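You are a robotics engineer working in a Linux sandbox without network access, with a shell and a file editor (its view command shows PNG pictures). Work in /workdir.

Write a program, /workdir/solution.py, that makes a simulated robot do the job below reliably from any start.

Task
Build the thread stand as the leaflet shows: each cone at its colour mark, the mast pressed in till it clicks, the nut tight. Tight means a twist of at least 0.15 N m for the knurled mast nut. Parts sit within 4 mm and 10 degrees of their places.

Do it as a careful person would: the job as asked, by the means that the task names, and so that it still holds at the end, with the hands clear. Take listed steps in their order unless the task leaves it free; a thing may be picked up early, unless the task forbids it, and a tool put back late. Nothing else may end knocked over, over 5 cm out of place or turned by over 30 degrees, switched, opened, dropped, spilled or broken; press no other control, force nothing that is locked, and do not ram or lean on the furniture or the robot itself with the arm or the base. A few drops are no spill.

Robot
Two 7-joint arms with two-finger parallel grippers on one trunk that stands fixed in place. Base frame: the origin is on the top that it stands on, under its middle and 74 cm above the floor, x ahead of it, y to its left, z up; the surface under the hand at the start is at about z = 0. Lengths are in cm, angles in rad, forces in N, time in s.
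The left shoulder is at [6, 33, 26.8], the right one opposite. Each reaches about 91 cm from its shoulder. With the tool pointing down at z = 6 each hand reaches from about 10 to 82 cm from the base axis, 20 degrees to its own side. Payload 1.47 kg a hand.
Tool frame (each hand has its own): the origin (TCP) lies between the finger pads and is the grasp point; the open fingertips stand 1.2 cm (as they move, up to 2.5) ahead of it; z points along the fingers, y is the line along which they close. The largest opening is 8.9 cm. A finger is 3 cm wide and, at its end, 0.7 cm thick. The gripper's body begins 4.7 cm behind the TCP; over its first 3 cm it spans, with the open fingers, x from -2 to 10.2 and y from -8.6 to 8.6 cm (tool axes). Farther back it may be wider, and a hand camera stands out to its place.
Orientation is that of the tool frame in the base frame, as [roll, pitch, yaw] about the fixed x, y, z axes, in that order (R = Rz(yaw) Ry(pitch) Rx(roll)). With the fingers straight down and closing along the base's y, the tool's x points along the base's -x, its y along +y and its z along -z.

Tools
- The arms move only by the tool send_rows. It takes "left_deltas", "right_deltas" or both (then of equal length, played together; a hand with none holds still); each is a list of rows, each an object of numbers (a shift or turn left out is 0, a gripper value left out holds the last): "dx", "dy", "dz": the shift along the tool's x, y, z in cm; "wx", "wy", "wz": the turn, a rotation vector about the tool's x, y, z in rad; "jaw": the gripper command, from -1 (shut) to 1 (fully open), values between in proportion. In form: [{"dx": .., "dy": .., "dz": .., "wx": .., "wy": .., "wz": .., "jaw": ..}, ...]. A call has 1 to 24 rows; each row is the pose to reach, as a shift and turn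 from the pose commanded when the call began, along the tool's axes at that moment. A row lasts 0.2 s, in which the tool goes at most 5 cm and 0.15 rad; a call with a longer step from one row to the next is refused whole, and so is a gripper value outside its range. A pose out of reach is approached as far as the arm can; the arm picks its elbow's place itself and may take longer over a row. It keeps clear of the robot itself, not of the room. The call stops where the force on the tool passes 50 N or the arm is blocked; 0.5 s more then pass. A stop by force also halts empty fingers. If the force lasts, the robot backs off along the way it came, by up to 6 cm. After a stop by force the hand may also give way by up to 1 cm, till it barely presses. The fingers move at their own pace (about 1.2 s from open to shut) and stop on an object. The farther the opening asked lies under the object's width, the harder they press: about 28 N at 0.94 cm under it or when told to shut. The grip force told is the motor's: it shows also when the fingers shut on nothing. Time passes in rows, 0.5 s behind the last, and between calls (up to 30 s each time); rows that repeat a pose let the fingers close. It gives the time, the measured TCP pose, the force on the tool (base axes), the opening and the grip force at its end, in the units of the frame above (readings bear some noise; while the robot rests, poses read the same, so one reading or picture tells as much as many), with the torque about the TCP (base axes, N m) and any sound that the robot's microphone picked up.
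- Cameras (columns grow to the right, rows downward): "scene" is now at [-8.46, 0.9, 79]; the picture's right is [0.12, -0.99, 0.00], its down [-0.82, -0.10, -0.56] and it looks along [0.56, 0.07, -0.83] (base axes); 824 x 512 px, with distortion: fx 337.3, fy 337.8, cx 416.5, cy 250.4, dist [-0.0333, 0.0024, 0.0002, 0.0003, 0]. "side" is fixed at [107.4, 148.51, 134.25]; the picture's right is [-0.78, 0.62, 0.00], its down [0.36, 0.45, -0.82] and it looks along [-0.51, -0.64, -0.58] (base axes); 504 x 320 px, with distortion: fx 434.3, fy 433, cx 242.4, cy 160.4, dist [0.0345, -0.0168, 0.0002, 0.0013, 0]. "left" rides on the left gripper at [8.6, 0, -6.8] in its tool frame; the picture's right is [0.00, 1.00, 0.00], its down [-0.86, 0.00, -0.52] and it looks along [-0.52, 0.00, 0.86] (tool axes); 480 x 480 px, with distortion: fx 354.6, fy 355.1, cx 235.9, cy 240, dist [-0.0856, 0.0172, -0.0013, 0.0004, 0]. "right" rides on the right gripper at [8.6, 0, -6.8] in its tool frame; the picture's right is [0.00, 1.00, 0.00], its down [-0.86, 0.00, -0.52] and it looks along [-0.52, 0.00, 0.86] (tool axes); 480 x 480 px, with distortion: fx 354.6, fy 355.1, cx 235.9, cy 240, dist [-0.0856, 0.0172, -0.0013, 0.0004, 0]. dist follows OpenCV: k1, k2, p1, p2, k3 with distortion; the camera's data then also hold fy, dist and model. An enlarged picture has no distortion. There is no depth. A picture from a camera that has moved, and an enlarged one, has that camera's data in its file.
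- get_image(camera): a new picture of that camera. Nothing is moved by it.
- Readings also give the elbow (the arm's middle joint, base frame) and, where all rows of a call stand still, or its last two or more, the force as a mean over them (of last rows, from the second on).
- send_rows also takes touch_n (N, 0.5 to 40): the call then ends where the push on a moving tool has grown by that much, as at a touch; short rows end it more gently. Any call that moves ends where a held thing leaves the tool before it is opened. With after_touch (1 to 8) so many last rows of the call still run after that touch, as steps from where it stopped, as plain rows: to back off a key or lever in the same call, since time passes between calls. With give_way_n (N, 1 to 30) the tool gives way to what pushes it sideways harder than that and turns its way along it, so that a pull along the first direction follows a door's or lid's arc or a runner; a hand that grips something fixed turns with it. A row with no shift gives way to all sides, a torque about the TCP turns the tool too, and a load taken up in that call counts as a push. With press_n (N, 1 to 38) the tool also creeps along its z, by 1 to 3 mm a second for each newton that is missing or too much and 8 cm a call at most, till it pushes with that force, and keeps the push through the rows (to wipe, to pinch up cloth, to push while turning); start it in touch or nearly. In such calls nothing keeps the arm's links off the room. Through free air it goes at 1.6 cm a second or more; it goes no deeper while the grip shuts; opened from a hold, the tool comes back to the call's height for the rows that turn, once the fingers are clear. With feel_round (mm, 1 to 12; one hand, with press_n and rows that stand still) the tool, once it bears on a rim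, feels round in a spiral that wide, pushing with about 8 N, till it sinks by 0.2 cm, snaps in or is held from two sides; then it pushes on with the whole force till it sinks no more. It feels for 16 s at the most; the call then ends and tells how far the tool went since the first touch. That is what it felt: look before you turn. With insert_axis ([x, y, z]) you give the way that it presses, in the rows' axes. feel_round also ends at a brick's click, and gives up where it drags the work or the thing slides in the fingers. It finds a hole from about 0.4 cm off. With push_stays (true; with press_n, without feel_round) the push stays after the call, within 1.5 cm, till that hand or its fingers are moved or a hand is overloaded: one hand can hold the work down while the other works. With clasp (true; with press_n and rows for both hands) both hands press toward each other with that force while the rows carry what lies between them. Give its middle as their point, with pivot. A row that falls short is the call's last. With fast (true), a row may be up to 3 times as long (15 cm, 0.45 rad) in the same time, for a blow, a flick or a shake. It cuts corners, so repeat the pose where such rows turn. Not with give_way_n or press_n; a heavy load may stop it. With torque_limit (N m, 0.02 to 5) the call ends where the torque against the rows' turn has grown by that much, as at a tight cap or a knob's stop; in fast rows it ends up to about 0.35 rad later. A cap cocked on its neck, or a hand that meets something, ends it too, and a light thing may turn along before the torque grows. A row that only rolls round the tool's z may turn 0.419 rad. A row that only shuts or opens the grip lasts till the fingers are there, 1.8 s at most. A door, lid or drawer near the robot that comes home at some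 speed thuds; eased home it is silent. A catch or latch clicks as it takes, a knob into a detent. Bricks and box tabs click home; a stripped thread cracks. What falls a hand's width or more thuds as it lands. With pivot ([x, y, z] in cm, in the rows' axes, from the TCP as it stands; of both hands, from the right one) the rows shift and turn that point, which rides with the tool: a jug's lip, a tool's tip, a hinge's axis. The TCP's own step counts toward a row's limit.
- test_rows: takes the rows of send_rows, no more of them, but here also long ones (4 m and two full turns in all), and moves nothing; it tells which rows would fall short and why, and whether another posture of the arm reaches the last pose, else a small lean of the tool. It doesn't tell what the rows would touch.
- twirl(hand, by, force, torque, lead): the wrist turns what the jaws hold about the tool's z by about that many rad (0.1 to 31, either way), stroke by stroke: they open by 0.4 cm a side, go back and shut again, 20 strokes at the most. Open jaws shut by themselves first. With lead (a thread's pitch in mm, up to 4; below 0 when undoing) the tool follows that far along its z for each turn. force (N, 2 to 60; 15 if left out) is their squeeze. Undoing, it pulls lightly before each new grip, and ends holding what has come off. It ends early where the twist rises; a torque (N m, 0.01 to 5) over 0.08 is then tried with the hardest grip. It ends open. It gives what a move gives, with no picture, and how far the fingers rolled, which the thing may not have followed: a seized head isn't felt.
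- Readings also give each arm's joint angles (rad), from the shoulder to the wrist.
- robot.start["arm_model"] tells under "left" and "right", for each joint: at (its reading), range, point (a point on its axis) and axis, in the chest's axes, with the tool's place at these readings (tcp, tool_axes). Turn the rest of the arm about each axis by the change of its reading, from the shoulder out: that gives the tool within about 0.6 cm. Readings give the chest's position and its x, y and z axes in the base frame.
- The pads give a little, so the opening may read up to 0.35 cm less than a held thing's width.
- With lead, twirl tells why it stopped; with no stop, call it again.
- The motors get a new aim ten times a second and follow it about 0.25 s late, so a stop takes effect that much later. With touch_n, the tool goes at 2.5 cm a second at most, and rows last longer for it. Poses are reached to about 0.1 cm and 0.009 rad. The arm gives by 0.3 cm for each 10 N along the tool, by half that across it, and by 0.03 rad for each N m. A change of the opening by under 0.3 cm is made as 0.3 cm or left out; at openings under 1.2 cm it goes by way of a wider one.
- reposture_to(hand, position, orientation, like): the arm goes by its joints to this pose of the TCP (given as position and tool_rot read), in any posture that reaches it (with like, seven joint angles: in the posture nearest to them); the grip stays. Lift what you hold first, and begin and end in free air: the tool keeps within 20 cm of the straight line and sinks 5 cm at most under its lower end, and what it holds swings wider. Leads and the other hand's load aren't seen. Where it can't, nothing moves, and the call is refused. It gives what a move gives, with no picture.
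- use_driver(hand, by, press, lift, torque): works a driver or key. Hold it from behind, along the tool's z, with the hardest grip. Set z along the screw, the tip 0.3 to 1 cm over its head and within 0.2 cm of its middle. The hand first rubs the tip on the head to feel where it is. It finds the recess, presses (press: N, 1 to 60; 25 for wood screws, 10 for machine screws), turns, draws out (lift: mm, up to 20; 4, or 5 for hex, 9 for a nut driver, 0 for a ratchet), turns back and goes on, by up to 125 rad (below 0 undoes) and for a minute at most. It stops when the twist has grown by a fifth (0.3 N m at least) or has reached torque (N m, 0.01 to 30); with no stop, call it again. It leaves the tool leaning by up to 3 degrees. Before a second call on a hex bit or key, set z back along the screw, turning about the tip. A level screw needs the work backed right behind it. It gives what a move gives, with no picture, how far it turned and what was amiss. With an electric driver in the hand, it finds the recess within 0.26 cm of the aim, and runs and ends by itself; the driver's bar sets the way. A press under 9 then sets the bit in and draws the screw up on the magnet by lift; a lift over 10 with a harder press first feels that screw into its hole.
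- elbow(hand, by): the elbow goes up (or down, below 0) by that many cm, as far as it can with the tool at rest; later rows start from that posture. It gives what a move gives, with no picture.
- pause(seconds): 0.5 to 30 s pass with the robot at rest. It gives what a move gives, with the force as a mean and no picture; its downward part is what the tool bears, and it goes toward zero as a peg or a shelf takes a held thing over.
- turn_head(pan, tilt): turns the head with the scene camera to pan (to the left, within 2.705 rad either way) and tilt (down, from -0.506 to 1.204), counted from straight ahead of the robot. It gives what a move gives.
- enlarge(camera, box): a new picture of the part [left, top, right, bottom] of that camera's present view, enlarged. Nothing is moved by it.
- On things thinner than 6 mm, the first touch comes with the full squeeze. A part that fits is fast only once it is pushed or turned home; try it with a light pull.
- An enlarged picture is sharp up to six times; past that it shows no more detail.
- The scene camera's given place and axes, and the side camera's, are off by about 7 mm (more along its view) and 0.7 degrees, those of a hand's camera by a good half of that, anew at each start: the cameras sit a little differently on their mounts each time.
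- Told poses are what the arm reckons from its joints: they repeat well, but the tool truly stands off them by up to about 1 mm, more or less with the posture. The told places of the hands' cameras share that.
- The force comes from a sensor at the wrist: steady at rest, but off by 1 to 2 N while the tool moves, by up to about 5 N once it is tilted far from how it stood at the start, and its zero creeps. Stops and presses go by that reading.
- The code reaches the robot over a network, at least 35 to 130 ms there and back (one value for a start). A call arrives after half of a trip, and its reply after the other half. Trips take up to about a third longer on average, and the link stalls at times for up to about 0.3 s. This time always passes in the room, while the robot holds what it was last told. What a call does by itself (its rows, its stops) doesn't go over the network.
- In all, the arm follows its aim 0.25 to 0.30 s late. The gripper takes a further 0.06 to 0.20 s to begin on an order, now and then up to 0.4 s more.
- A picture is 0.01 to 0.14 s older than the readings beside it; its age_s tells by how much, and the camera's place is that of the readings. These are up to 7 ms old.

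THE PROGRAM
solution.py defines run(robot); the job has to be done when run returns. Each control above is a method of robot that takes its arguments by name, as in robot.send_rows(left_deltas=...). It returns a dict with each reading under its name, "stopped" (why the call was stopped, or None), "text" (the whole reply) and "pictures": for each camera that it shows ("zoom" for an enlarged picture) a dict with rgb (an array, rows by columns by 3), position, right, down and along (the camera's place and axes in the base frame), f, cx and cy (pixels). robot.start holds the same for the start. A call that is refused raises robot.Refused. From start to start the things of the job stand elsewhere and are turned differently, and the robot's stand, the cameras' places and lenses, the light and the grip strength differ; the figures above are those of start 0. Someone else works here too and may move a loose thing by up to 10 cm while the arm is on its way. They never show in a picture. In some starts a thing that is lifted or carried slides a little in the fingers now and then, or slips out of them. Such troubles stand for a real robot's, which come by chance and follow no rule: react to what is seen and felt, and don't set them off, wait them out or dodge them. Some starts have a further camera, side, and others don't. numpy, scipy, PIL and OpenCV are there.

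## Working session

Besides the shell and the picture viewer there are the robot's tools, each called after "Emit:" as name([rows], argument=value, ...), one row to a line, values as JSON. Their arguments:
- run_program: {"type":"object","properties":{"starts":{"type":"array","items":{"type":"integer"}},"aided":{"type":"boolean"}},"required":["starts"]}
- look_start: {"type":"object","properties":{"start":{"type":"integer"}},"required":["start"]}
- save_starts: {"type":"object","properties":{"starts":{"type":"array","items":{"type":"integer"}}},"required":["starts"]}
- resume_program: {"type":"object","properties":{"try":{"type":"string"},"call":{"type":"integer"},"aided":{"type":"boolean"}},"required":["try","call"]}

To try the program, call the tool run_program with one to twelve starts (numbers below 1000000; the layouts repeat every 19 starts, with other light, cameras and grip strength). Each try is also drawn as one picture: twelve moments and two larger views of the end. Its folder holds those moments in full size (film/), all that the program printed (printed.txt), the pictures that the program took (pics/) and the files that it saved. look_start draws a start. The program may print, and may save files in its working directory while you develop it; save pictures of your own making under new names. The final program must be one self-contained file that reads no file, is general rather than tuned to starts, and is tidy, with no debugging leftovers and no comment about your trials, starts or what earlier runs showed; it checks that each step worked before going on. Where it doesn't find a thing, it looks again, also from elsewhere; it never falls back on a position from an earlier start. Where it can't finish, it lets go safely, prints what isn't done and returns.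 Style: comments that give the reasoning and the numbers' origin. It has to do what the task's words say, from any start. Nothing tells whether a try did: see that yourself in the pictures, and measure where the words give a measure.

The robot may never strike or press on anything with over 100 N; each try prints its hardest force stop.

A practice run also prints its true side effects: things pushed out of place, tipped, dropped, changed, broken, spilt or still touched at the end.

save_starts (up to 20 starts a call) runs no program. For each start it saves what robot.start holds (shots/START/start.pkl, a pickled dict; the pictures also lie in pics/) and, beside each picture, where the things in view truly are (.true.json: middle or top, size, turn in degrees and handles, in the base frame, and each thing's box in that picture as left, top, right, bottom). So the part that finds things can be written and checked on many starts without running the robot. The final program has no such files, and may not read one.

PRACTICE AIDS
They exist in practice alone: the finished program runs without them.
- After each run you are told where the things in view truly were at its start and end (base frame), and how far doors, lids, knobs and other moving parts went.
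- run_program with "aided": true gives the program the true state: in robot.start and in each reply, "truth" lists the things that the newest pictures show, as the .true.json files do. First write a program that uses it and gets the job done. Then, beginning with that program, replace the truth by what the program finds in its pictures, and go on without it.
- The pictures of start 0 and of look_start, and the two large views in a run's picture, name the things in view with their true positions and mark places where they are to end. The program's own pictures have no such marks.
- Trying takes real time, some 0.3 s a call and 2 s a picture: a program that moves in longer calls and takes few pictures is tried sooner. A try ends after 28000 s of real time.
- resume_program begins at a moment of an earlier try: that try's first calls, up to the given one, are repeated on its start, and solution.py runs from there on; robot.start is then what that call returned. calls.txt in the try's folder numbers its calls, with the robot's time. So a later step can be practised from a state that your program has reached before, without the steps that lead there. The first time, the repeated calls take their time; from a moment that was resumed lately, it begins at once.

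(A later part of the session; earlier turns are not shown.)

View /workdir/tmp/m.jpg

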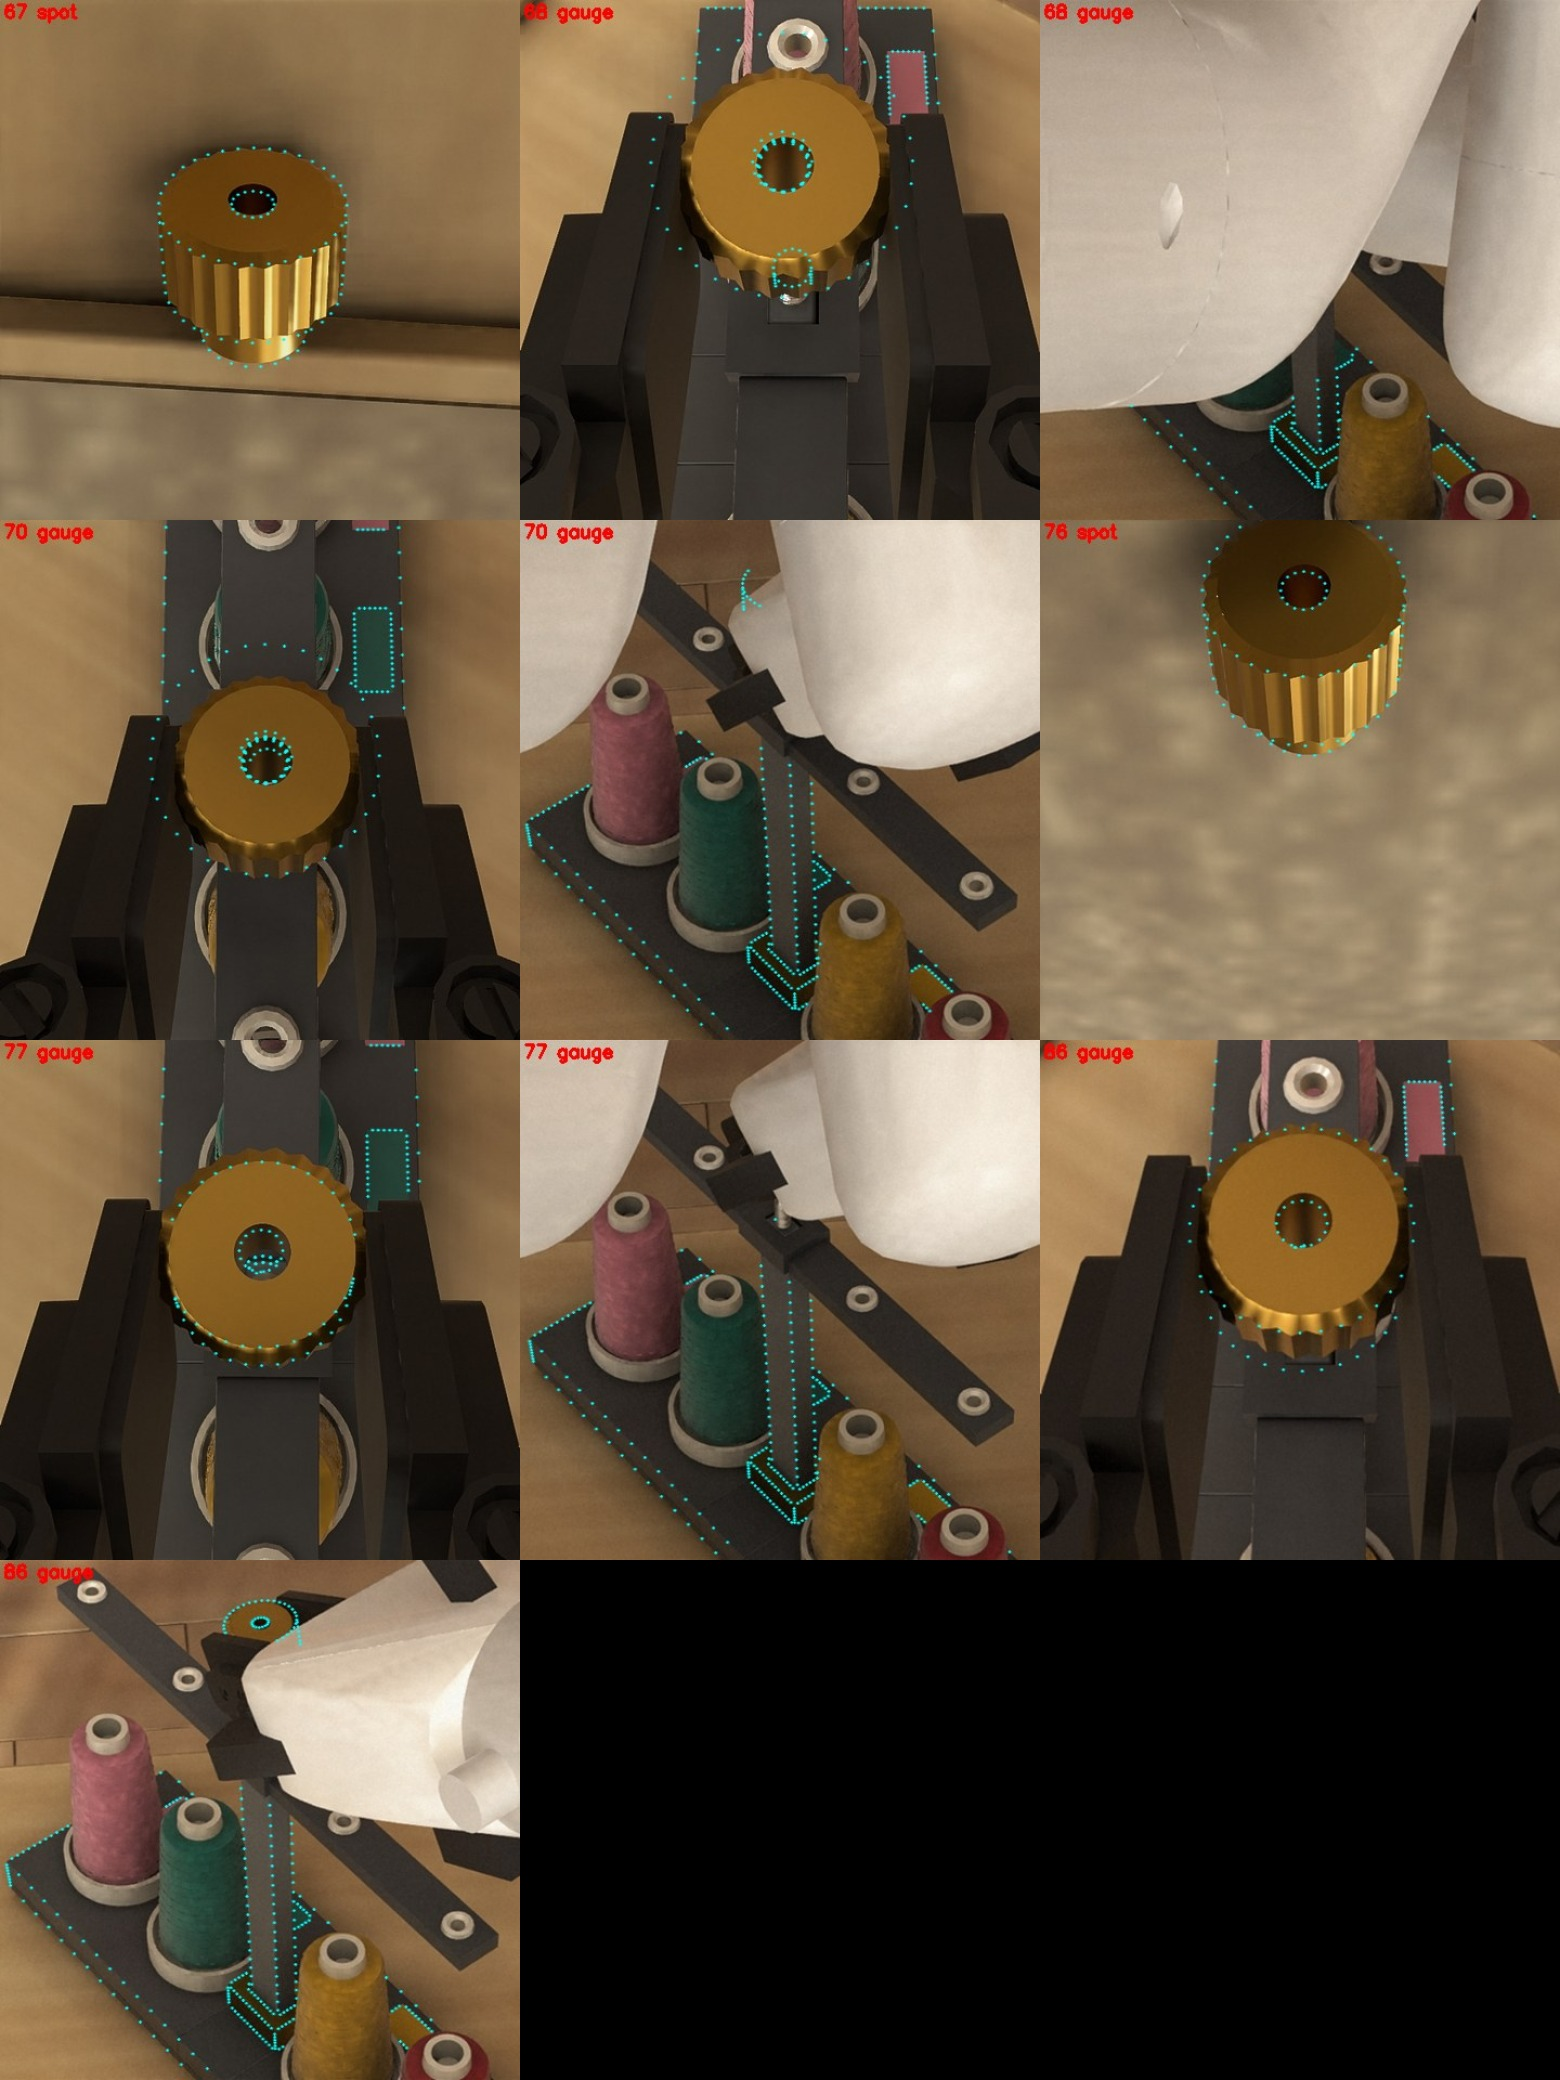

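```bash
cd /workdir && cat src/b_shapes.py
```

```text
# ---------------------------------------------------------------------------
# The things of the job, as tubes and boxes. One description serves to find a
# thing in a picture, to tell what hides it, and to keep the hands off it.
# ---------------------------------------------------------------------------

Tube = namedtuple("Tube", "z0 z1 r0 r1 bore")     # round the thing's z
Box = namedtuple("Box", "size centre")
AROUND = spin(2, np.arange(8) * TAU / 8)[:, 0]     # eight level directions
CUBE = np.array(list(itertools.product((-1, 1), repeat=3)))
EDGE_STEP = 0.22       # spacing of the points that stand for an edge


def circle(radius, centre):
    a = np.linspace(0, TAU, int(np.clip(TAU * radius / EDGE_STEP, 16, 48)), endpoint=False)
    return np.c_[centre + radius * np.c_[np.cos(a), np.sin(a), 0 * a], -np.sin(a), np.cos(a), 0 * a]


def line(p, q):
    """Points along an edge, each with the edge's direction. The ends are left
    out, where a picture blurs one edge into the next."""
    p, q = np.array(p, float), np.array(q, float)
    count = int(np.clip(np.linalg.norm(q - p) / EDGE_STEP, 2, 28))
    share = (np.arange(count)[:, None] + 1) / (count + 1)
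    return np.c_[p + share * (q - p), np.tile(unit(q - p), (count, 1))]


def rectangle(size, centre):
    c = [np.add(centre, [sx * size[0] / 2, sy * size[1] / 2, 0]) for sx, sy in ((1, 1), (-1, 1), (-1, -1), (1, -1))]
    return np.vstack([line(c[i - 1], c[i]) for i in range(4)])


class Shape:
    def __init__(self, colour="", tubes=(), boxes=(), marks=(), coloured=1):
        """The first so many boxes or tubes have the colour; marks are further edges."""
        self.colour, self.tubes, self.boxes = colour, tubes, boxes
        edges, fill, hull = list(marks), [], []
        for b in boxes:
            ends = b.centre + CUBE * np.divide(b.size, 2)
            hull.append(ends)
            edges += [line(ends[i], ends[j]) for i, j in itertools.combinations(range(8), 2)
                      if (CUBE[i] != CUBE[j]).sum() == 1]
            ticks = [np.linspace(0.8 - side / 2, side / 2 - 0.8, min(int(side / 1.5), 7)) if side > 3 else [0]
                     for side in b.size]
            fill.append(np.array(list(itertools.product(*ticks))) + b.centre)
        for t in tubes:
            for z, r in ((t.z0, t.r0), (t.z1, t.r1)):
                edges += [circle(v, (0, 0, z)) for v in (r, t.bore) if v]
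                hull.append(circle(r, (0, 0, z))[:, :3])
            levels = np.linspace(0, 1, int(t.z1 - t.z0) // 2 + 3)[1:-1]
            fill.append(np.vstack([(t.z0 + share * (t.z1 - t.z0)) * UP + 0.75 * (t.r0 + share * (t.r1 - t.r0)) * AROUND
                                   for share in levels]))
        self.fixed_edges = np.vstack(edges)
        self.hull = np.vstack(hull or [self.fixed_edges[:, :3]])
        self.middle = (self.hull.min(0) + self.hull.max(0)) / 2
        self.radius = np.linalg.norm(self.hull - self.middle, axis=1).max()
        self.core = np.vstack(fill[:coloured] or [self.hull])       # points that show the colour from any side
        flanks = [np.linspace(t.r0 * out + t.z0 * UP, t.r1 * out + t.z1 * UP, 9) for t in tubes for out in AROUND]
        points = np.vstack([self.hull, self.fixed_edges[:, :3], *flanks])
        self.points = points[np.unique(np.round(points / 0.7), axis=0, return_index=True)[1]]

    def distance(self, points):
        """Signed distance of points, given in the shape's frame."""
        x, y, z = points[..., 0], points[..., 1], points[..., 2]
        best = np.full(z.shape, np.inf)
        r = np.hypot(x, y) if self.tubes else None
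        for t in self.tubes:
            side = r - np.interp(z, (t.z0, t.z1), (t.r0, t.r1))
            if t.bore:
                side = np.maximum(side, t.bore - r)
            end = np.maximum(t.z0 - z, z - t.z1)
            best = np.minimum(best, np.where((side > 0) & (end > 0), np.hypot(side, end), np.maximum(side, end)))
        for b in self.boxes:
            dx, dy, dz = (abs(v - c) - s / 2 for v, c, s in zip((x, y, z), b.centre, b.size))
            outside = np.sqrt(np.maximum(dx, 0) ** 2 + np.maximum(dy, 0) ** 2 + np.maximum(dz, 0) ** 2)
            best = np.minimum(best, outside + np.minimum(np.maximum(np.maximum(dx, dy), dz), 0))
        return best

    def hides(self, points, eye, margin):
        """Which points lie behind the shape, swollen by margin, for this eye."""
        rays = unit(eye - points)
        nearest = ((self.middle - points) * rays).sum(1)
        miss = np.linalg.norm(points + nearest[:, None] * rays - self.middle, axis=1)
        half = np.sqrt(np.maximum((self.radius + abs(margin)) ** 2 - miss ** 2, 0))
        at, end = np.maximum(nearest - half, 0.03), nearest + half
        hidden, going = np.zeros(len(points), bool), np.flatnonzero((half > 0) & (end > 0))
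        while len(going):
            gap = self.distance(points[going] + at[going, None] * rays[going]) - margin
            hidden[going] = gap < 0
            at[going] += np.maximum(gap, 0.1)
            going = going[(gap >= 0) & (at[going] < end[going])]
        return hidden

    def edges(self, eye):
        """The edges and outlines that an eye sees, in the shape's frame."""
        edges = [self.fixed_edges]
        for t in self.tubes:
            # A tube's outline runs where the line of sight grazes its flank.
            graze = (t.r0 + (t.r1 - t.r0) / (t.z1 - t.z0) * (eye[2] - t.z0)) / (np.hypot(*eye[:2]) + 1e-9)
            if abs(graze) < 0.95 and t.z1 - t.z0 > 0.5:
                for a in np.arctan2(eye[1], eye[0]) + np.arccos(graze) * np.array([1, -1]):
                    out = np.array([np.cos(a), np.sin(a), 0])
                    edges.append(line(t.r0 * out + t.z0 * UP, t.r1 * out + t.z1 * UP))
        edges = np.vstack(edges)
        edges = edges[self.distance(edges[:, :3]) > -0.01]
        return edges[~self.hides(edges[:, :3], eye, -0.012)]


# All sizes were measured in enlarged pictures taken from several sides. Each
# part's frame has its origin in the middle of the face that goes down in the
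# finished stand, and its x along the stand.
BASE_TOP, SOCKET_TOP, BOARD_TOP = 2.1, 3.5, 1.2
ROW_Y = 0.5                    # the holes and the socket lie off the base's middle
STATIONS = (-11.0, -4.7, 4.7, 11.0)
MARK_Y = -3.4
CONE_COLOURS = ("red", "yellow", "teal", "pink")
FELT = (28.5, 24.5)            # the lining of a board
CUP_PLACES = [(-11.0, y, BOARD_TOP) for y in (-9.6, -3.2, 3.2, 9.6)]      # in a board's frame
REST_PLACES = [(8.7, y, BOARD_TOP) for y in (-6.5, 6.5)]

SHAPES = {
    "base": Shape("slate", boxes=[Box((29, 9, 1.8), (0, 0, 1.2)), Box((3.22, 2.42, 1.4), (0, ROW_Y, 2.8))],
                  marks=[circle(0.86, (x, ROW_Y, BASE_TOP + 0.03)) for x in STATIONS]
                  + [rectangle((3.2, 1.4), (x, MARK_Y, BASE_TOP + 0.05)) for x in STATIONS]
                  + [rectangle((2.14, 1.34), (0, ROW_Y, SOCKET_TOP))]),
    "pin": Shape("steel", [Tube(0.06, 8.94, 0.5, 0.5, 0)], marks=[circle(0.38, (0, 0, 0)), circle(0.38, (0, 0, 9))]),
    "saucer": Shape("white", [Tube(0, 0.25, 2.6, 2.37, 0.55), Tube(0.03, 1.2, 2.6, 2.6, 2.37)]),
    "holder": Shape("black", [Tube(0, 3.4, 1.2, 0.85, 0.55)]),
    **{colour: Shape(colour, [Tube(0.72, 7.5, 2.15, 1.56, 0), Tube(0, 0.3, 2.15, 2.15, 1.3),
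                              Tube(7.5, 8.2, 0.89, 0.89, 0.6)]) for colour in CONE_COLOURS},
    "mast": Shape("grey", [Tube(17.5, 18.75, 0.3, 0.3, 0)],
                  [Box((1.8, 1.0, 16.5), (0, 0, 8.25)), Box((1.2, 0.8, 1.0), (0, 0, 17.0))]),
    "guide": Shape("slate", boxes=[Box((24.4, 1.8, 0.6), (0, 0, 0.3)), Box((2.8, 2.2, 1.0), (0, 0, 0.5))],
                   marks=[circle(0.62, (x, 0, 0.72)) for x in STATIONS] + [rectangle((1.28, 0.88), (0, 0, 1.0))]),
    "nut": Shape("brass", [Tube(0.8, 2.0, 1.28, 1.28, 0.29), Tube(0, 0.5, 0.78, 0.78, 0.29),
                           Tube(0.48, 0.82, 0.72, 1.25, 0.29)], coloured=2),
    "board": Shape("felt", boxes=[Box((30, 26, BOARD_TOP), (0, 0, BOARD_TOP / 2))],
                   marks=[rectangle(FELT, (0, 0, BOARD_TOP))]),
    "cup": Shape("brown", [Tube(0, 1.6, 1.1, 1.1, 0.58)]),
    "rest": Shape("brown", boxes=[Box((9.6, 0.95, 1.2), (0, 0, 0.6))]),
    # The outline that the wide open fingers show their own camera, in the tool frame.
    "fingers": Shape(marks=[line(np.multiply(p, (1, side, 1)), np.multiply(q, (1, side, 1))) for side in (1, -1)
                            for p, q in (((-1.1, 4.44, 1.06), (1.1, 4.44, 1.06)),
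                                         ((-1.42, 4.44, 0.6), (-1.42, 4.44, -1.4)),
                                         ((1.6, 5.15, 0.7), (1.6, 5.15, -0.5)),
                                         ((1.49, 4.6, 1.09), (1.49, 5.2, 1.09)))]),
    # An A3 sheet on a card. Its frame has x across the sheet and z up along it.
    "leaflet": Shape(boxes=[Box((42, 0.4, 29.7), (0, 0, 14.85))]),
}


class Thing:
    def __init__(self, kind, place, shape=None):
        self.kind, self.pose, self.shape = kind, place, shape or SHAPES[kind]

    @property
    def name(self):
        return self.kind + " cone" * (self.kind in CONE_COLOURS)

    @property
    def middle(self):
        return apply(self.pose, self.shape.middle)

    @property
    def axis(self):
        return self.pose[:3, 2]

    def at(self, place):
        return Thing(self.kind, place, self.shape)

    def distance(self, points):
        return self.shape.distance(undo(self.pose, points))
```

```bash
cd /workdir && cat src/c_vision.py
```

```text
# ---------------------------------------------------------------------------
# Pictures: projecting the shapes, scoring a guess, and fitting it to edges.
# ---------------------------------------------------------------------------

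# Ranges of log(red / green), log(blue / green) and log(green), each less the
# bare table's, which takes out a camera's colour cast and brightness. They
# hold nineteen in twenty of the values measured on the parts.
COLOURS = {
    "white": ((-0.14, -0.08), (0.17, 0.26), (-0.15, 0.6)),
    "grey": ((-0.22, -0.10), (0.21, 0.40), (-0.75, 0.1)),
    "steel": ((-0.18, -0.06), (0.13, 0.32), (-0.12, 0.7)),       # its highlight; the rest mirrors the room
    "slate": ((-0.18, -0.04), (0.15, 0.35), (-1.25, -0.5)),
    "black": ((-0.16, -0.03), (0.12, 0.32), (-2.5, -0.95)),
    "wood": ((-0.025, 0.04), (-0.07, 0.04), (-0.6, 0.3)),
    "felt": ((-0.09, -0.035), (0.06, 0.16), (-0.5, 0.1)),
    "brown": ((0.08, 0.17), (-0.14, 0.0), (-0.75, -0.1)),
    "brass": ((-0.08, 0.22), (-0.9, -0.2), (-1.7, 0.6)),
    "red": ((0.40, 1.2), (0.15, 0.5), (-1.7, -0.3)),
    "yellow": ((0.03, 0.2), (-1.1, -0.26), (-0.85, 0.3)),
    "teal": ((-1.3, -0.33), (0.1, 0.32), (-1.2, 0.1)),
    "pink": ((0.12, 0.34), (0.27, 0.52), (-0.9, 0.25)),
}
TABLE = ((24.0, 69.0), (-73.0, 73.0))       # the part of the top that lies before the leaflet


def table_grid(step):
    return np.stack(np.meshgrid(*(np.arange(*span, step) for span in TABLE), 0), -1).reshape(-1, 3)


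def sample(image, pixels):
    """Bilinear values of an image at an array of (column, row) places."""
    flat = pixels.reshape(-1, 2).astype(np.float32)
    padded = np.resize(flat, (-(-len(flat) // 1024), 1024, 2))
    values = cv2.remap(image, padded, None, cv2.INTER_LINEAR, borderMode=cv2.BORDER_REPLICATE)
    return values.reshape((-1,) + image.shape[2:])[:len(flat)].reshape(pixels.shape[:-1] + image.shape[2:])


class View:
    """One picture with its camera. mount is that camera's error of place and
    turn; the array is shared, so a better calibration mends earlier views."""

    def __init__(self, picture, mount, blockers=(), balls=None):
        self.rgb = np.asarray(picture["rgb"], np.float32)
        u, _, vt = np.linalg.svd(np.array([picture["right"], picture["down"], picture["along"]], float).T)
        self.told = pose(picture["position"], u @ vt)
        self.focal = np.array([picture["f"], picture.get("fy", picture["f"])], float)
        # cx and cy count from a pixel's corner, OpenCV from its middle.
        self.centre = np.array([picture["cx"], picture["cy"]], float) - 0.5
        self.dist = np.array(picture.get("dist", np.zeros(5)), float)
        self.mount, self.blockers, self.balls = mount, list(blockers), balls
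        self.fields, self.tints, self.liked = {}, None, (None, None)

    @property
    def eye(self):
        return self.told @ twist(self.mount)

    def project(self, points, eye=None):
        p = undo(self.eye if eye is None else eye, points)
        xy = p[..., :2] / np.maximum(p[..., 2:], 1e-3)
        if self.dist.any():
            k1, k2, p1, p2, k3 = self.dist
            x, y = xy[..., 0], xy[..., 1]
            r = np.minimum(x * x + y * y, 2.5)
            gain = 1 + r * (k1 + r * (k2 + r * k3))
            xy = np.stack([x * gain + 2 * p1 * x * y + p2 * (r + 2 * x * x),
                           y * gain + 2 * p2 * x * y + p1 * (r + 2 * y * y)], -1)
        return xy * self.focal + self.centre

    def ground(self, pixels, height):
        """Where the rays through these pixels meet the level at that height."""
        K = np.array([[self.focal[0], 0, self.centre[0]], [0, self.focal[1], self.centre[1]], [0, 0, 1]])
        xy = cv2.undistortPoints(np.array(pixels, float).reshape(-1, 1, 2), K, self.dist).reshape(-1, 2)
        eye = self.eye
        rays = np.c_[xy, np.ones(len(xy))] @ eye[:3, :3].T
        return eye[:3, 3] + rays * ((height - eye[2, 3]) / np.minimum(rays[:, 2], -1e-3))[:, None]

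    def scale(self, point):
        """Pixels for each cm at this point."""
        return self.focal[0] / max(undo(self.eye, point)[2], 1.0)

    def inside(self, pixels, border=4):
        return (pixels >= border).all(-1) & (pixels < np.array(self.rgb.shape[1::-1]) - border).all(-1)

    def shows(self, points, others=()):
        """Which points lie in the picture, clear of the robot and of others."""
        eye = self.eye[:3, 3]
        seen = self.inside(self.project(points))
        for thing in (*self.blockers, *others):
            seen[seen] = ~thing.shape.hides(undo(thing.pose, points[seen]), undo(thing.pose, eye), 0.06)
        if self.balls is not None and seen.any():
            rays, to_balls = unit(points[seen] - eye), self.balls[:, :3] - eye
            along = rays @ to_balls.T
            crossed = (to_balls ** 2).sum(1) - along ** 2 < self.balls[:, 3] ** 2
            nearer = along < np.linalg.norm(points[seen] - eye, axis=1)[:, None]
            seen[seen] = ~(crossed & nearer & (along > 0)).any(1)
        return seen

    def edges(self, thing, others=()):
        """The thing's edge points that this picture can show, in its frame."""
        edges = thing.shape.edges(undo(thing.pose, self.eye[:3, 3]))
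        return edges[self.shows(apply(thing.pose, edges[:, :3]), others)]

    def outline(self, place, edges):
        """Pixels of edge points, and the unit normals of the edges there."""
        at = self.project(apply(place, edges[:, :3]))
        way = unit(self.project(apply(place, edges[:, :3] + 0.01 * edges[:, 3:])) - at)
        return at, np.c_[-way[:, 1], way[:, 0]]

    def likeness(self, colour):
        """For each pixel, from 0 to 1, how well it has that colour."""
        if self.tints is None:
            level = np.log(cv2.GaussianBlur(self.rgb, (0, 0), 1.0) + 10)
            tints = np.stack([level[..., 0] - level[..., 1], level[..., 2] - level[..., 1], level[..., 1]], -1)
            places = table_grid(1.5)
            places = places[self.shows(places)]
            top = sample(tints, self.project(places)) if len(places) > 20 else tints[::9, ::9].reshape(-1, 3)
            # Bare wood is the warmest wide area; only small parts are warmer.
            order = np.argsort(top[:, 0] - top[:, 1])
            self.tints = tints - np.median(top[order[int(0.65 * len(top)):int(0.92 * len(top))]], 0)
        if self.liked[0] != colour:
            low, high = np.array(COLOURS[colour], np.float32).T
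            off = np.maximum(np.maximum(low - self.tints, self.tints - high), 0) / np.float32([0.025, 0.035, 0.15])
            self.liked = colour, np.exp(-(off ** 2).sum(2))
        return self.liked[1]

    def field(self, spread):
        """The direction of the edges at each pixel, as a doubled angle so that
        light on dark and dark on light count alike. Its length nears 1 where
        the brightness steps by well over 5 %, whatever the light."""
        spread = 0.7 * 1.4 ** round(np.log(max(spread, 0.7) / 0.7) / np.log(1.4))
        if spread not in self.fields:
            level = cv2.GaussianBlur(np.log(self.rgb + 20), (0, 0), 0.8)
            gx, gy = (cv2.Sobel(level, -1, dx, 1 - dx, scale=0.125) for dx in (1, 0))
            parts = np.stack([(gx * gx - gy * gy).mean(2), (2 * gx * gy).mean(2), (gx * gx + gy * gy).mean(2)], -1)
            parts = cv2.GaussianBlur(parts, (0, 0), spread)
            self.fields[spread] = parts[..., :2] / (parts[..., 2:] + 0.012 ** 2 / max(spread, 1.0))
        return self.fields[spread]

    def agreement(self, at, normals, spread):
        """For each edge point, from -1 to 1: does an edge run that way there?"""
        doubled = np.stack([normals[..., 0] ** 2 - normals[..., 1] ** 2, 2 * normals[..., 0] * normals[..., 1]], -1)
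        return (sample(self.field(spread), at) * doubled).sum(-1) * self.inside(at, 1)

    def nearest_edges(self, at, normals, reach):
        """Search across each edge point for the strongest step within reach
        pixels. Gives the places found and a weight for each, 0 for none."""
        steps = np.arange(-reach - 3, reach + 3.01, 0.5)
        across = at[:, None] + steps[:, None] * normals[:, None]
        way = np.c_[normals[:, 1], -normals[:, 0]][:, None]
        profile = sum(sample(self.rgb, across + k * way) for k in (-2.0, -0.7, 0.7, 2.0)) / 4
        slope = np.linalg.norm(gaussian_filter1d(profile, 1.4, axis=1, order=1), axis=2)
        contrast = slope / (profile.mean(2) + 20)
        peak = (slope[:, 1:-1] > slope[:, :-2]) & (slope[:, 1:-1] >= slope[:, 2:]) & (abs(steps[1:-1]) <= reach)
        merit = peak * np.sqrt(contrast[:, 1:-1]) * np.exp(-(steps[1:-1] / reach) ** 2)
        rows, i = np.arange(len(at)), merit.argmax(1) + 1
        before, top, after = slope[rows, i - 1], slope[rows, i], slope[rows, i + 1]
        offset = steps[i] + np.clip(0.25 * (before - after) / (before - 2 * top + after - 1e-9), -0.25, 0.25)
        weight = np.clip((contrast[rows, i] - 0.008) / 0.03, 0, 1) * (merit.max(1) > 0)
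        return at + offset[:, None] * normals, weight


def support(thing, views, others=()):
    """How well the pictures' edges bear a guess out, from 0 for none to 1, and
    the share of its edges that the best picture shows."""
    values, share = [], 0.0
    for view in views:
        every = thing.shape.edges(undo(thing.pose, view.eye[:3, 3]))
        edges = every[view.shows(apply(thing.pose, every[:, :3]), others)]
        share = max(share, len(edges) / max(len(every), 1))
        if len(edges):
            values.append(view.agreement(*view.outline(thing.pose, edges), 0.03 * view.scale(thing.middle)))
    return (float(np.concatenate(values).mean()) if values else 0.0), share


def best_shift(sightings, reach, axes=np.eye(3)[:2]):
    """The common shift, by up to reach along two axes, that lays the things'
    edges best on the pictures, and how well they agree then. sightings are
    (view, thing, others). This takes a guess near enough for fit_edges."""
    total, scale = np.zeros(3), sightings[0][0].scale(sightings[0][1].middle)
    while True:
        step = max(reach / 14, 0.03, 0.7 / scale)
        ticks = np.arange(-reach, reach + step / 2, step)
        shifts = total + np.stack(np.meshgrid(ticks, ticks), -1).reshape(-1, 2) @ axes
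        agreed = []
        for view, thing, others in sightings:
            edges = view.edges(thing.at(shifted(thing.pose, total)), others)
            if len(edges) >= 8:
                edges = edges[::len(edges) // 250 + 1]
                at = view.project(apply(thing.pose, edges[:, :3]) + shifts[:, None])
                spread = 0.6 * step * view.scale(thing.middle)
                agreed.append(view.agreement(at, view.outline(thing.pose, edges)[1], spread))
        if not agreed:
            return total, 0.0
        score = np.hstack(agreed).mean(1)
        total, reach = shifts[score.argmax()], 2.5 * step
        if step <= max(0.05, 1 / scale):
            return total, score.max()


def slide(thing, view, reach, others=()):
    """The thing shifted over the table to where it fits the picture best."""
    return thing.at(shifted(thing.pose, best_shift([(view, thing, others)], reach)[0]))


def fit_edges(sightings, place, sigma, reaches, start=None):
    """Least squares over parameters x, each with its prior spread in sigma.
    sightings are (view, thing, others); place(x, k) gives the k-th sighting's
    eye and the thing's pose. Each round pairs the edge points anew with what
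    the picture has within that round's reach (cm)."""
    sigma = np.asarray(sigma, float)
    free = np.flatnonzero(sigma > 0)
    x = np.zeros(len(sigma)) if start is None else start.copy()
    for reach in reaches:
        pairs = []
        for k, (view, thing, others) in enumerate(sightings):
            eye, where = place(x, k)
            # A changed eye is put on the thing, so that the view can stay as it is.
            seen = thing.at(view.eye @ inverse(eye) @ where)
            edges = view.edges(seen, others)
            if len(edges):
                at, normals = view.outline(seen.pose, edges)
                found, weight = view.nearest_edges(at, normals, max(2.0, reach * view.scale(seen.middle)))
                pairs.append((k, view, edges[:, :3], found, normals, weight))
        if not pairs:
            break

        def misses(x):
            out = []
            for k, view, points, found, normals, _ in pairs:
                eye, where = place(x, k)
                out.append(((view.project(apply(where, points), eye) - found) * normals).sum(1))
            return np.concatenate(out)

        miss, weight = misses(x), np.concatenate([p[-1] for p in pairs])
        if (weight > 0).sum() < 6:
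            break
        J = np.stack([(misses(x + 1e-4 * np.eye(len(x))[i]) - miss) / 1e-4 for i in free], 1)
        prior, step = 1 / sigma[free] ** 2, np.zeros(len(free))
        for _ in range(8):
            left = miss + J @ step
            spread = max(0.4, 1.5 * np.median(abs(left[weight > 0])))
            # Neighbouring points err together, so about eight count as one.
            w = weight / (spread ** 2 + left ** 2) / 8
            step = np.linalg.solve(J.T @ (w[:, None] * J) + np.diag(prior), -J.T @ (w * miss) - prior * x[free])
        x[free] += step
    return x


def refine(thing, views, sigma, others=(), reaches=(0.15, 0.1, 0.06, 0.05), axes=None):
    """The thing fitted to the pictures. sigma tells how far it may shift along,
    and turn about, the axes (the base frame's, if none are given)."""
    frame, eyes = pose(thing.middle, axes), [view.eye for view in views]
    x = fit_edges([(view, thing, others) for view in views],
                  lambda x, k: (eyes[k], about(frame, x) @ thing.pose), sigma, reaches)
    return thing.at(about(frame, x) @ thing.pose)
```

```bash
cd /workdir && cat dev/replay.py && cat dev/build.py && ls dev && ls runs/029_start120 | grep -v "^n0" | head -80
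```

```text
# usage: replay.py RUN CKPT.. : runs the action after each checkpoint on the taped replies, with the current src
import sys
exec(open('/workdir/dev/core.py').read())
_crop=crop
os.makedirs('/workdir/runs/999_replay',exist_ok=True); os.chdir('/workdir/runs/999_replay')
STATE=None; exec(open('/workdir/dev/x_dev.py').read())
class End(BaseException): pass
def unpacked(r):
    r=dict(r); r['pictures']={c:dict(p,rgb=cv2.imdecode(np.frombuffer(p['rgb'],np.uint8),1)) for c,p in r['pictures'].items()}; return r
class Replay:
    class Refused(Exception): pass
    def __init__(s,T,i):
        s.T,s.i=T,i+1; s.start=dict(next(e[2] for e in T[i::-1] if e[0]!='state' and not isinstance(e[2],str) and 'time_s' in e[2]),pictures={})
        if i<=1: s.start=unpacked(T[0][2])
    def put(s,*a): pass
    def __getattr__(s,name):
        def call(**k):
            j=s.i; pic=name in('enlarge','get_image')
            while j<len(s.T) and s.T[j][0]!='state':
                e=s.T[j]; ispic=e[0] in('enlarge','get_image')
                if not isinstance(e[2],str) and (e[0]==name or pic and ispic) and (not pic or e[1]['camera']==k['camera']):
                    # skip moves that the tape has beyond this one, up to the picture
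                    s.i=j+1; r=unpacked(e[2])
                    if pic: p=list(r['pictures'].values())[0]; r['pictures']={'zoom':p,k['camera']:p}
                    return r
                if ispic and not pic: return dict(unpacked(next(e[2] for e in s.T[s.i-1::-1] if e[0]!='state' and not isinstance(e[2],str) and 'time_s' in e[2])),stopped=None)
                j+=1
            raise End
        return call
def job_at(T,name):
    i=[n for n,e in enumerate(T) if e[:2]==('state',name)][-1]; robot=Replay(T,i)
    job=Job(robot) if i<=1 else restored(robot,T[i][2]); return job
if __name__=='__main__':
    T=list(tape(int(sys.argv[1]))); LOGF=sys.stdout
    for name in sys.argv[2:]:
        job=job_at(T,name); print('==',name)
        try: job.next_action()()
        except End: print('(end of tape)')
        except Trouble as t: print('TROUBLE',t)
import glob,sys,pickle,re
# usage: build.py [--from RUN NAME] [dev/experiment.py ...]  -> solution.py ; no args = final build
args=sys.argv[1:]; state=None
def tape(run):
    f=open(glob.glob(f'/workdir/runs/{int(run):03d}_*/tape.pkl')[0],'rb')
    while True:
        try: yield pickle.load(f)
        except EOFError: return
if args[:1]==['--from']:
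    state=[e[2] for e in tape(args[1]) if e[:2]==('state',args[2])][-1]; print('resume at call',state['calls'],'time',state['time']); args=args[3:]
text=''.join(open(f).read() for f in sorted(glob.glob('/workdir/src/*.py')))
if args: text+=f"\n\nSTATE={state!r}\n"+"".join("\n\n"+open(f).read() for f in ["/workdir/dev/x_dev.py"]+[a for a in args if a!="dev"])
else: text=re.sub(r'.*#DEV\n','',text)
open('/workdir/solution.py','w').write(text)
compile(text,'solution.py','exec')
print(text.count('\n'),'lines')
build.py
bundle.py
cal.pkl
cal4.npy
core.py
ed.py
lg.sh
lib0.py
m1.py
m2.py
m3.py
m4.py
m5.py
m6.py
m7.py
meas.py
mont.py
n.py
replay.py
t_arm.py
t_base.py
t_cal.py
t_cal2.py
t_carve.py
t_cups.py
t_drop.py
t_find.py
t_find2.py
t_fing.py
t_leaf.py
t_nut.py
t_nut2.py
t_nut3.py
t_pins.py
t_pins2.py
t_plan.py
t_plan2.py
t_ref.py
x_common.py
x_dev.py
x_drop.py
x_e1.py
x_e2.py
x_e20.py
x_e21.py
x_e22.py
x_e3.py
x_guide.py
x_survey.py
calls.txt
film
film.png
log.txt
pics
printed.txt
solution.py
tape.pkl
```

```bash
cd /workdir && grep -B1 -H "^gauge nut" runs/*/log.txt | cut -c1-260; grep -H "^plan nut" runs/*/log.txt | cut -c1-200; cat dev/x_dev.py | head -120
```

```text
runs/017_start25/log.txt-   #601 1074.7s l send_ 8 [ 7.21 -0.01  1.94] {'touch_n': 5} p [52.39 -2.91 24.58] F [ 0.4 -0.3 -1.1] w 2.52 25.4  hardest press of base, trunk or arm so far: 35 N
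runs/017_start25/log.txt:gauge nut load [-0.13 -0.02  0.1   0.02  0.76  0.05] base [-0.46 -0.02 -0.1 ] 0.12 play [-0.09 -0.17] scene [ 2.52  0.27 -0.98] sup [0.7  0.78 0.   0.   0.48 0.22 0.56 0.5  0.85 0.27 0.7  0.51] [n70]
--
runs/019_start31/log.txt-   #677 1266.0s l send_ 8 [ 7.62 -0.01  2.04] {'touch_n': 5} p [46.54 -0.82 24.17] F [-1.   0.  -0.5] w 2.56 24.6 
runs/019_start31/log.txt:gauge nut load [-0.16 -0.19  0.06 -0.05  0.11  0.08] base [0.17 0.06 1.07] 0.06 play [-0.09 -0.04] scene [ 0.54  0.26 -1.47] sup [0.74 0.76 0.   0.   0.57 0.24 0.68 0.78 0.95 0.29 0.59 0.28] [n75]
--
runs/021_start37/log.txt-  slide 0.47 0.67 [ 1.37 -0.11 -0.73  0.07 -0.    0.04]
runs/021_start37/log.txt:gauge nut load [ 1.   -0.34 -0.58  0.19 -2.38  0.04] base [-0.04  0.06 -0.38] -0.03 play [-0.19 -0.18] scene [ 0.02 -0.28  0.23] sup [0.62 0.94 0.98 0.06 0.78 0.04 0.73 0.49 0.93 0.36 0.76 0.51] [n76]
--
runs/022_start28/log.txt-  slide 0.51 0.60 [ 0.3  -0.1   0.72  0.   -0.    0.  ]
runs/022_start28/log.txt:gauge nut load [ 0.23  0.18  0.94 -0.59  0.36  0.  ] base [-0.14 -0.07 -0.43] -0.07 play [0.09 0.  ] scene [ 1.36  0.13 -0.8 ] sup [0.62 0.8  0.94 0.25 0.67 0.17 0.56 0.7  0.93 0.33 0.6  0.23] [n66]
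--
runs/029_start116/log.txt-  slide 0.61 0.63 [-0.15  0.    0.42 -0.    0.    0.  ]
runs/029_start116/log.txt:gauge nut load [ 0.32 -0.09 -0.46  0.26 -0.92  0.  ] base [ 1.17 -0.08  0.22] 0.06 play [ 0.04 -0.1 ] scene [ 0.05 -0.17  0.01] sup [0.61 0.67 0.97 0.26 0.5  0.17 0.63 0.7  0.94 0.28 0.48 0.14] [n65]
--
runs/029_start120/log.txt-  slide 0.35 0.70 [11.71  0.11 -9.54  0.   18.22  0.  ]
runs/029_start120/log.txt:gauge nut load [ 12.16   0.16 -10.03   1.06  18.3    0.39] base [ 0.3  -0.17 -0.04] 0.03 play [ 0.   -0.08] scene [-0.34 -0.08  0.14] sup [0.71 1.   0.99 0.09 0.   0.   0.   0.   0.76 0.19 0.68 0.12] [n68]
--
runs/029_start120/log.txt-  slide 0.56 0.55 [-12.08  -0.03  14.26  -0.11   4.58   0.  ]
runs/029_start120/log.txt:gauge nut load [ 0.03 -0.08  0.32  0.6   0.38  0.12] base [ 0.66  0.3  -0.14] 0.05 play [-0.02 -0.34] scene [-0.21 -0.51  0.32] sup [ 0.65  1.    0.94  0.13 -0.17  0.07 -0.25  0.18  0.82  0.28  0.78  0.36] [n70]
--
runs/029_start120/log.txt-  slide 0.64 0.61 [-11.35  -0.03  13.6    0.     4.58  -0.  ]
runs/029_start120/log.txt:gauge nut load [-0.08 -0.09 -0.14  0.53 -0.31  0.1 ] base [ 0.16  0.31 -0.04] 0.02 play [-0.13 -0.34] scene [ 0.13 -0.13  0.23] sup [ 0.66  1.    0.95  0.13  0.38  0.07 -0.37  0.04  0.83  0.27  0.81  0.36] [n72]
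--
runs/029_start120/log.txt-  slide 0.13 0.67 [ -8.2   -0.06  12.51   0.   -16.04  -0.  ]
runs/029_start120/log.txt:gauge nut load [ -8.02  -0.61  12.56   0.29 -12.3   -0.06] base [ 0.41  0.08 -0.14] 0.04 play [-0.   -0.32] scene [-0.09 -0.06  0.17] sup [0.66 0.92 0.95 0.09 0.   0.   0.   0.   0.83 0.28 0.79 0.37] [n77]
--
runs/029_start120/log.txt-  slide 0.16 0.55 [ 1.18 -0.06 -4.27  0.   -9.17  0.  ]
runs/029_start120/log.txt:gauge nut load [ 1.14 -0.18 -4.36 -0.04 -8.92 -0.04] base [-0.1  -0.07 -0.15] 0.05 play [-0.   -0.28] scene [-0.11  0.19  0.66] sup [0.49 0.82 0.98 0.09 0.   0.   0.61 0.53 0.84 0.27 0.81 0.36] [n86]
runs/015_start0/log.txt:plan nut left cost 1.0 direct [0.   0.   2.79 0.   3.14 0.  ]
runs/017_start25/log.txt:plan nut [43.88 11.28  1.29] left cost 2.7 direct [-1.64  0.    2.36  0.    1.83  0.  ]
runs/019_start31/log.txt:plan nut [51.13 15.48  1.  ] left cost 5.6 detour [-1.44  0.   -0.76  0.    1.05  0.  ]
runs/019_start31/log.txt:plan nut [46.5  12.5   1.28] left cost 3.1 direct [-1.87  0.    1.95  0.    1.83  0.  ]
runs/021_start37/log.txt:plan nut [42.91 -1.83  1.  ] left cost 5.8 detour [-1.44  0.   -0.76  0.    1.05  0.  ]
runs/021_start37/log.txt:plan nut [39.   -1.    1.28] left cost 2.6 direct [ 1.83  0.    2.04 -0.   -2.36 -0.  ]
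runs/022_start28/log.txt:plan nut [40.37 28.11  2.2 ] left cost 0.9 direct [0.   0.   2.84 0.   3.14 0.  ]
runs/028_start13/log.txt:plan nut [53.11 11.76  1.28] left cost 2.5 direct [ 1.98  0.    1.54 -0.   -2.09 -0.  ]
runs/029_start116/log.txt:plan nut [49.19 15.91  2.2 ] left cost 0.7 direct [0.   0.   2.84 0.   3.14 0.  ]
runs/029_start120/log.txt:plan nut [44.02 11.36  1.3 ] left cost 2.9 direct [ 1.98  0.    1.54 -0.   -2.09 -0.  ]
runs/029_start120/log.txt:plan nut [41.17 19.18  2.48] left cost 2.5 direct [ 1.83  0.    2.04 -0.   -2.36 -0.  ]
runs/029_start120/log.txt:plan nut [ 46.31 -22.39   1.29] right cost 2.5 direct [ 1.98  0.    1.54 -0.   -2.09 -0.  ]
runs/029_start120/log.txt:plan nut [ 46.62 -22.45   1.28] right cost 2.6 direct [ 1.98  0.    1.54 -0.   -2.09 -0.  ]
import pickle, time, base64, os
np.set_printoptions(precision=2,suppress=True,linewidth=250,legacy='1.25')
LOGF=open('log.txt','w',buffering=1); CALLS=[0]; NOTES=[0]; DRAW=True
def crop(view,things,others=(),size=480,label=''):
    k=size/view.rgb.shape[0]; A=np.array([[k,0,.5*k-.5],[0,k,.5*k-.5]]); w=int(view.rgb.shape[1]*k)
    if len(things)<6: A[0,2]-=(w-size)/2; w=size
    im=cv2.warpAffine(view.rgb[...,::-1].astype(np.uint8),A,(w,size),flags=cv2.INTER_CUBIC)
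    for t in things:
        if not view.inside(view.project(apply(t.pose,t.shape.hull))).any(): continue
        e=view.edges(t,[o for o in hiders(t,list(things)+list(others)) if np.linalg.norm(o.middle-t.middle)<o.shape.radius+t.shape.radius+3])
        for p in view.project(apply(t.pose,e[:,:3]))@A[:,:2].T+A[:,2]: cv2.circle(im,tuple((p*16).round().astype(int)),12 if len(things)<6 else 8,(255,255,0),-1,cv2.LINE_AA,4)
    cv2.putText(im,str(label),(3,16),0,0.55,(0,0,255),2); return im
def note(*a,draw=None):
    if draw:
        NOTES[0]+=1; a+=(f'[n{NOTES[0]}]',)
        for i,v in enumerate(draw[0] if DRAW else ()): cv2.imwrite(f'n{NOTES[0]:03d}_{i}.jpg',crop(v,draw[1],draw[2],label=f'{NOTES[0]} {a[0]}'),[1,88])
    print(*a,file=LOGF)
def packed(r):
    r=dict(r); r['pictures']={c:dict(p,rgb=cv2.imencode('.png',np.asarray(p['rgb'],np.uint8))[1].tobytes()) for c,p in (r.get('pictures') or {}).items()}; return r
class Taped:
    def __init__(s,robot):
        s.robot=robot; s.start=robot.start; s.Refused=robot.Refused; s.f=open('tape.pkl','wb'); s.put('start',{},packed(robot.start))
    def put(s,*e): pickle.dump(e,s.f); s.f.flush()
    def __getattr__(s,name):
        def call(**k):
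            s.n=s.__dict__.get('n',0)+1
            if s.n>2500 or time.process_time()>2500 or time.time()-T0>6000: note('CALL CAP'); os._exit(3)
            try: r=getattr(s.robot,name)(**k)
            except s.Refused as e: s.put(name,k,str(e)); note('   REFUSED',name,e); raise
            s.put(name,k,packed(r)); CALLS[0]+=1
            if name not in ('pause','enlarge','get_image','reposture_to') or r.get('stopped') or r.get('heard'):
                h=k.get('hand') or ('left' if 'left_deltas' in k else 'right'); rows=k.get(h+'_deltas',[{}]); A=np.array
                extra=[l for l in r['text'].split('\n') if not l.startswith(('left_','right_','time_s','chest','head pan','stopped','right joints allow','left joints allow'))]
                note('   #%d %.1fs'%(CALLS[0],r['time_s']),h[0],name[:5],len(rows),A(list(rows[-1].values())[:3]),{a:b for a,b in k.items() if not a.endswith('deltas') and a not in('hand','like','position','orientation','insert_axis')} or '','p',A(r[h+'_position']),'F',A(r[h+'_wrist_force']),'w',r[h+'_gripper_width'],r[h+'_grip_force'],(r.get('stopped') or '').replace('the force on the tool changed by as much as was asked; the commanded pose now lies on the row\'s line, as far along as the tool got','TOUCH'),*extra)
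            return r
        return call
T0=time.time()
def plain(x): return x.tolist() if isinstance(x,np.ndarray) else x
def state_of(job):
    rig=job.rig; st=rig.robot.start
    return dict(start={'arm_model':st['arm_model'],'chest position':plain(st['chest position']),'pictures':{c:{k:(list(v.shape) if k=='rgb' else plain(v)) for k,v in p.items()} for c,p in st['pictures'].items()}},
        hands=[dict(mount=h.mount.tolist(),camera=h.camera.tolist(),limits=h.model.limits.tolist(),held=h.held and (h.held.kind,h.held.pose.tolist()),aim=h.aim.tolist(),plain=dict(held_width=float(h.held_width),free_height=float(h.free_height))) for h in rig.hands],scene=rig.scene_mount.tolist(),
        things=[(t.kind,t.pose.tolist()) for t in rig.things],stand=[rig.things.index(t) for t in job.stand],calls=CALLS[0],time=rig.last['time_s'],
        steps=[tuple(s) for s in job.steps],job={k:v for k,v in vars(job).items() if type(v) in (int,bool,float)},rig=dict(sounds=rig.sounds,at_rest=rig.at_rest),traces=[plain(t) for t in rig.traces])
def checkpoint(job,name):
    job.rig.robot.put('state',name,state_of(job)); note('== checkpoint',name,'call',CALLS[0],'t',job.rig.last['time_s'],'cpu %.0f'%time.process_time(),'real %.0f'%(time.time()-T0))
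def restored(robot,S):
    st=dict(robot.start); st.update(S['start']); st['pictures']={c:dict(p,rgb=np.zeros(p['rgb'],np.uint8)) for c,p in S['start']['pictures'].items()}; robot.start=st
    job=Job(robot); rig=job.rig; job.steps=[Step(*s) for s in S.get("steps",job.steps)]; rig.scene_mount[:]=S['scene']; CALLS[0]=S['calls']; rig.at_rest=False
    for h,s in zip(rig.hands,S['hands']):
        h.mount[:]=s['mount']; h.camera=np.array(s['camera']); h.model.limits=np.array(s['limits']); h.held=s['held'] and Thing(s['held'][0],np.array(s['held'][1]))
        vars(h).update(s.get('plain',{})); h.aim=np.array(s.get('aim',h.aim))
    rig.things=[Thing(k,twist(untwist(np.array(p)))) for k,p in S['things']]; job.stand=[rig.things[i] for i in S['stand']]
    vars(job).update(S.get('job',{})); vars(rig).update(S.get('rig',{})); rig.traces=[np.array(t) for t in S.get('traces',[])]
    return job
def begin(robot):
    robot=Taped(robot)
    return restored(robot,STATE) if STATE else Job(robot)
def ending(job):
    r=job.rig.robot.get_image(camera='scene')
    if job.stand: note('END base',job.stand[0].middle,'sounds',job.rig.sounds)
def run(robot):
    job=begin(robot); job.build(); job.finish(); checkpoint(job,'end')
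```

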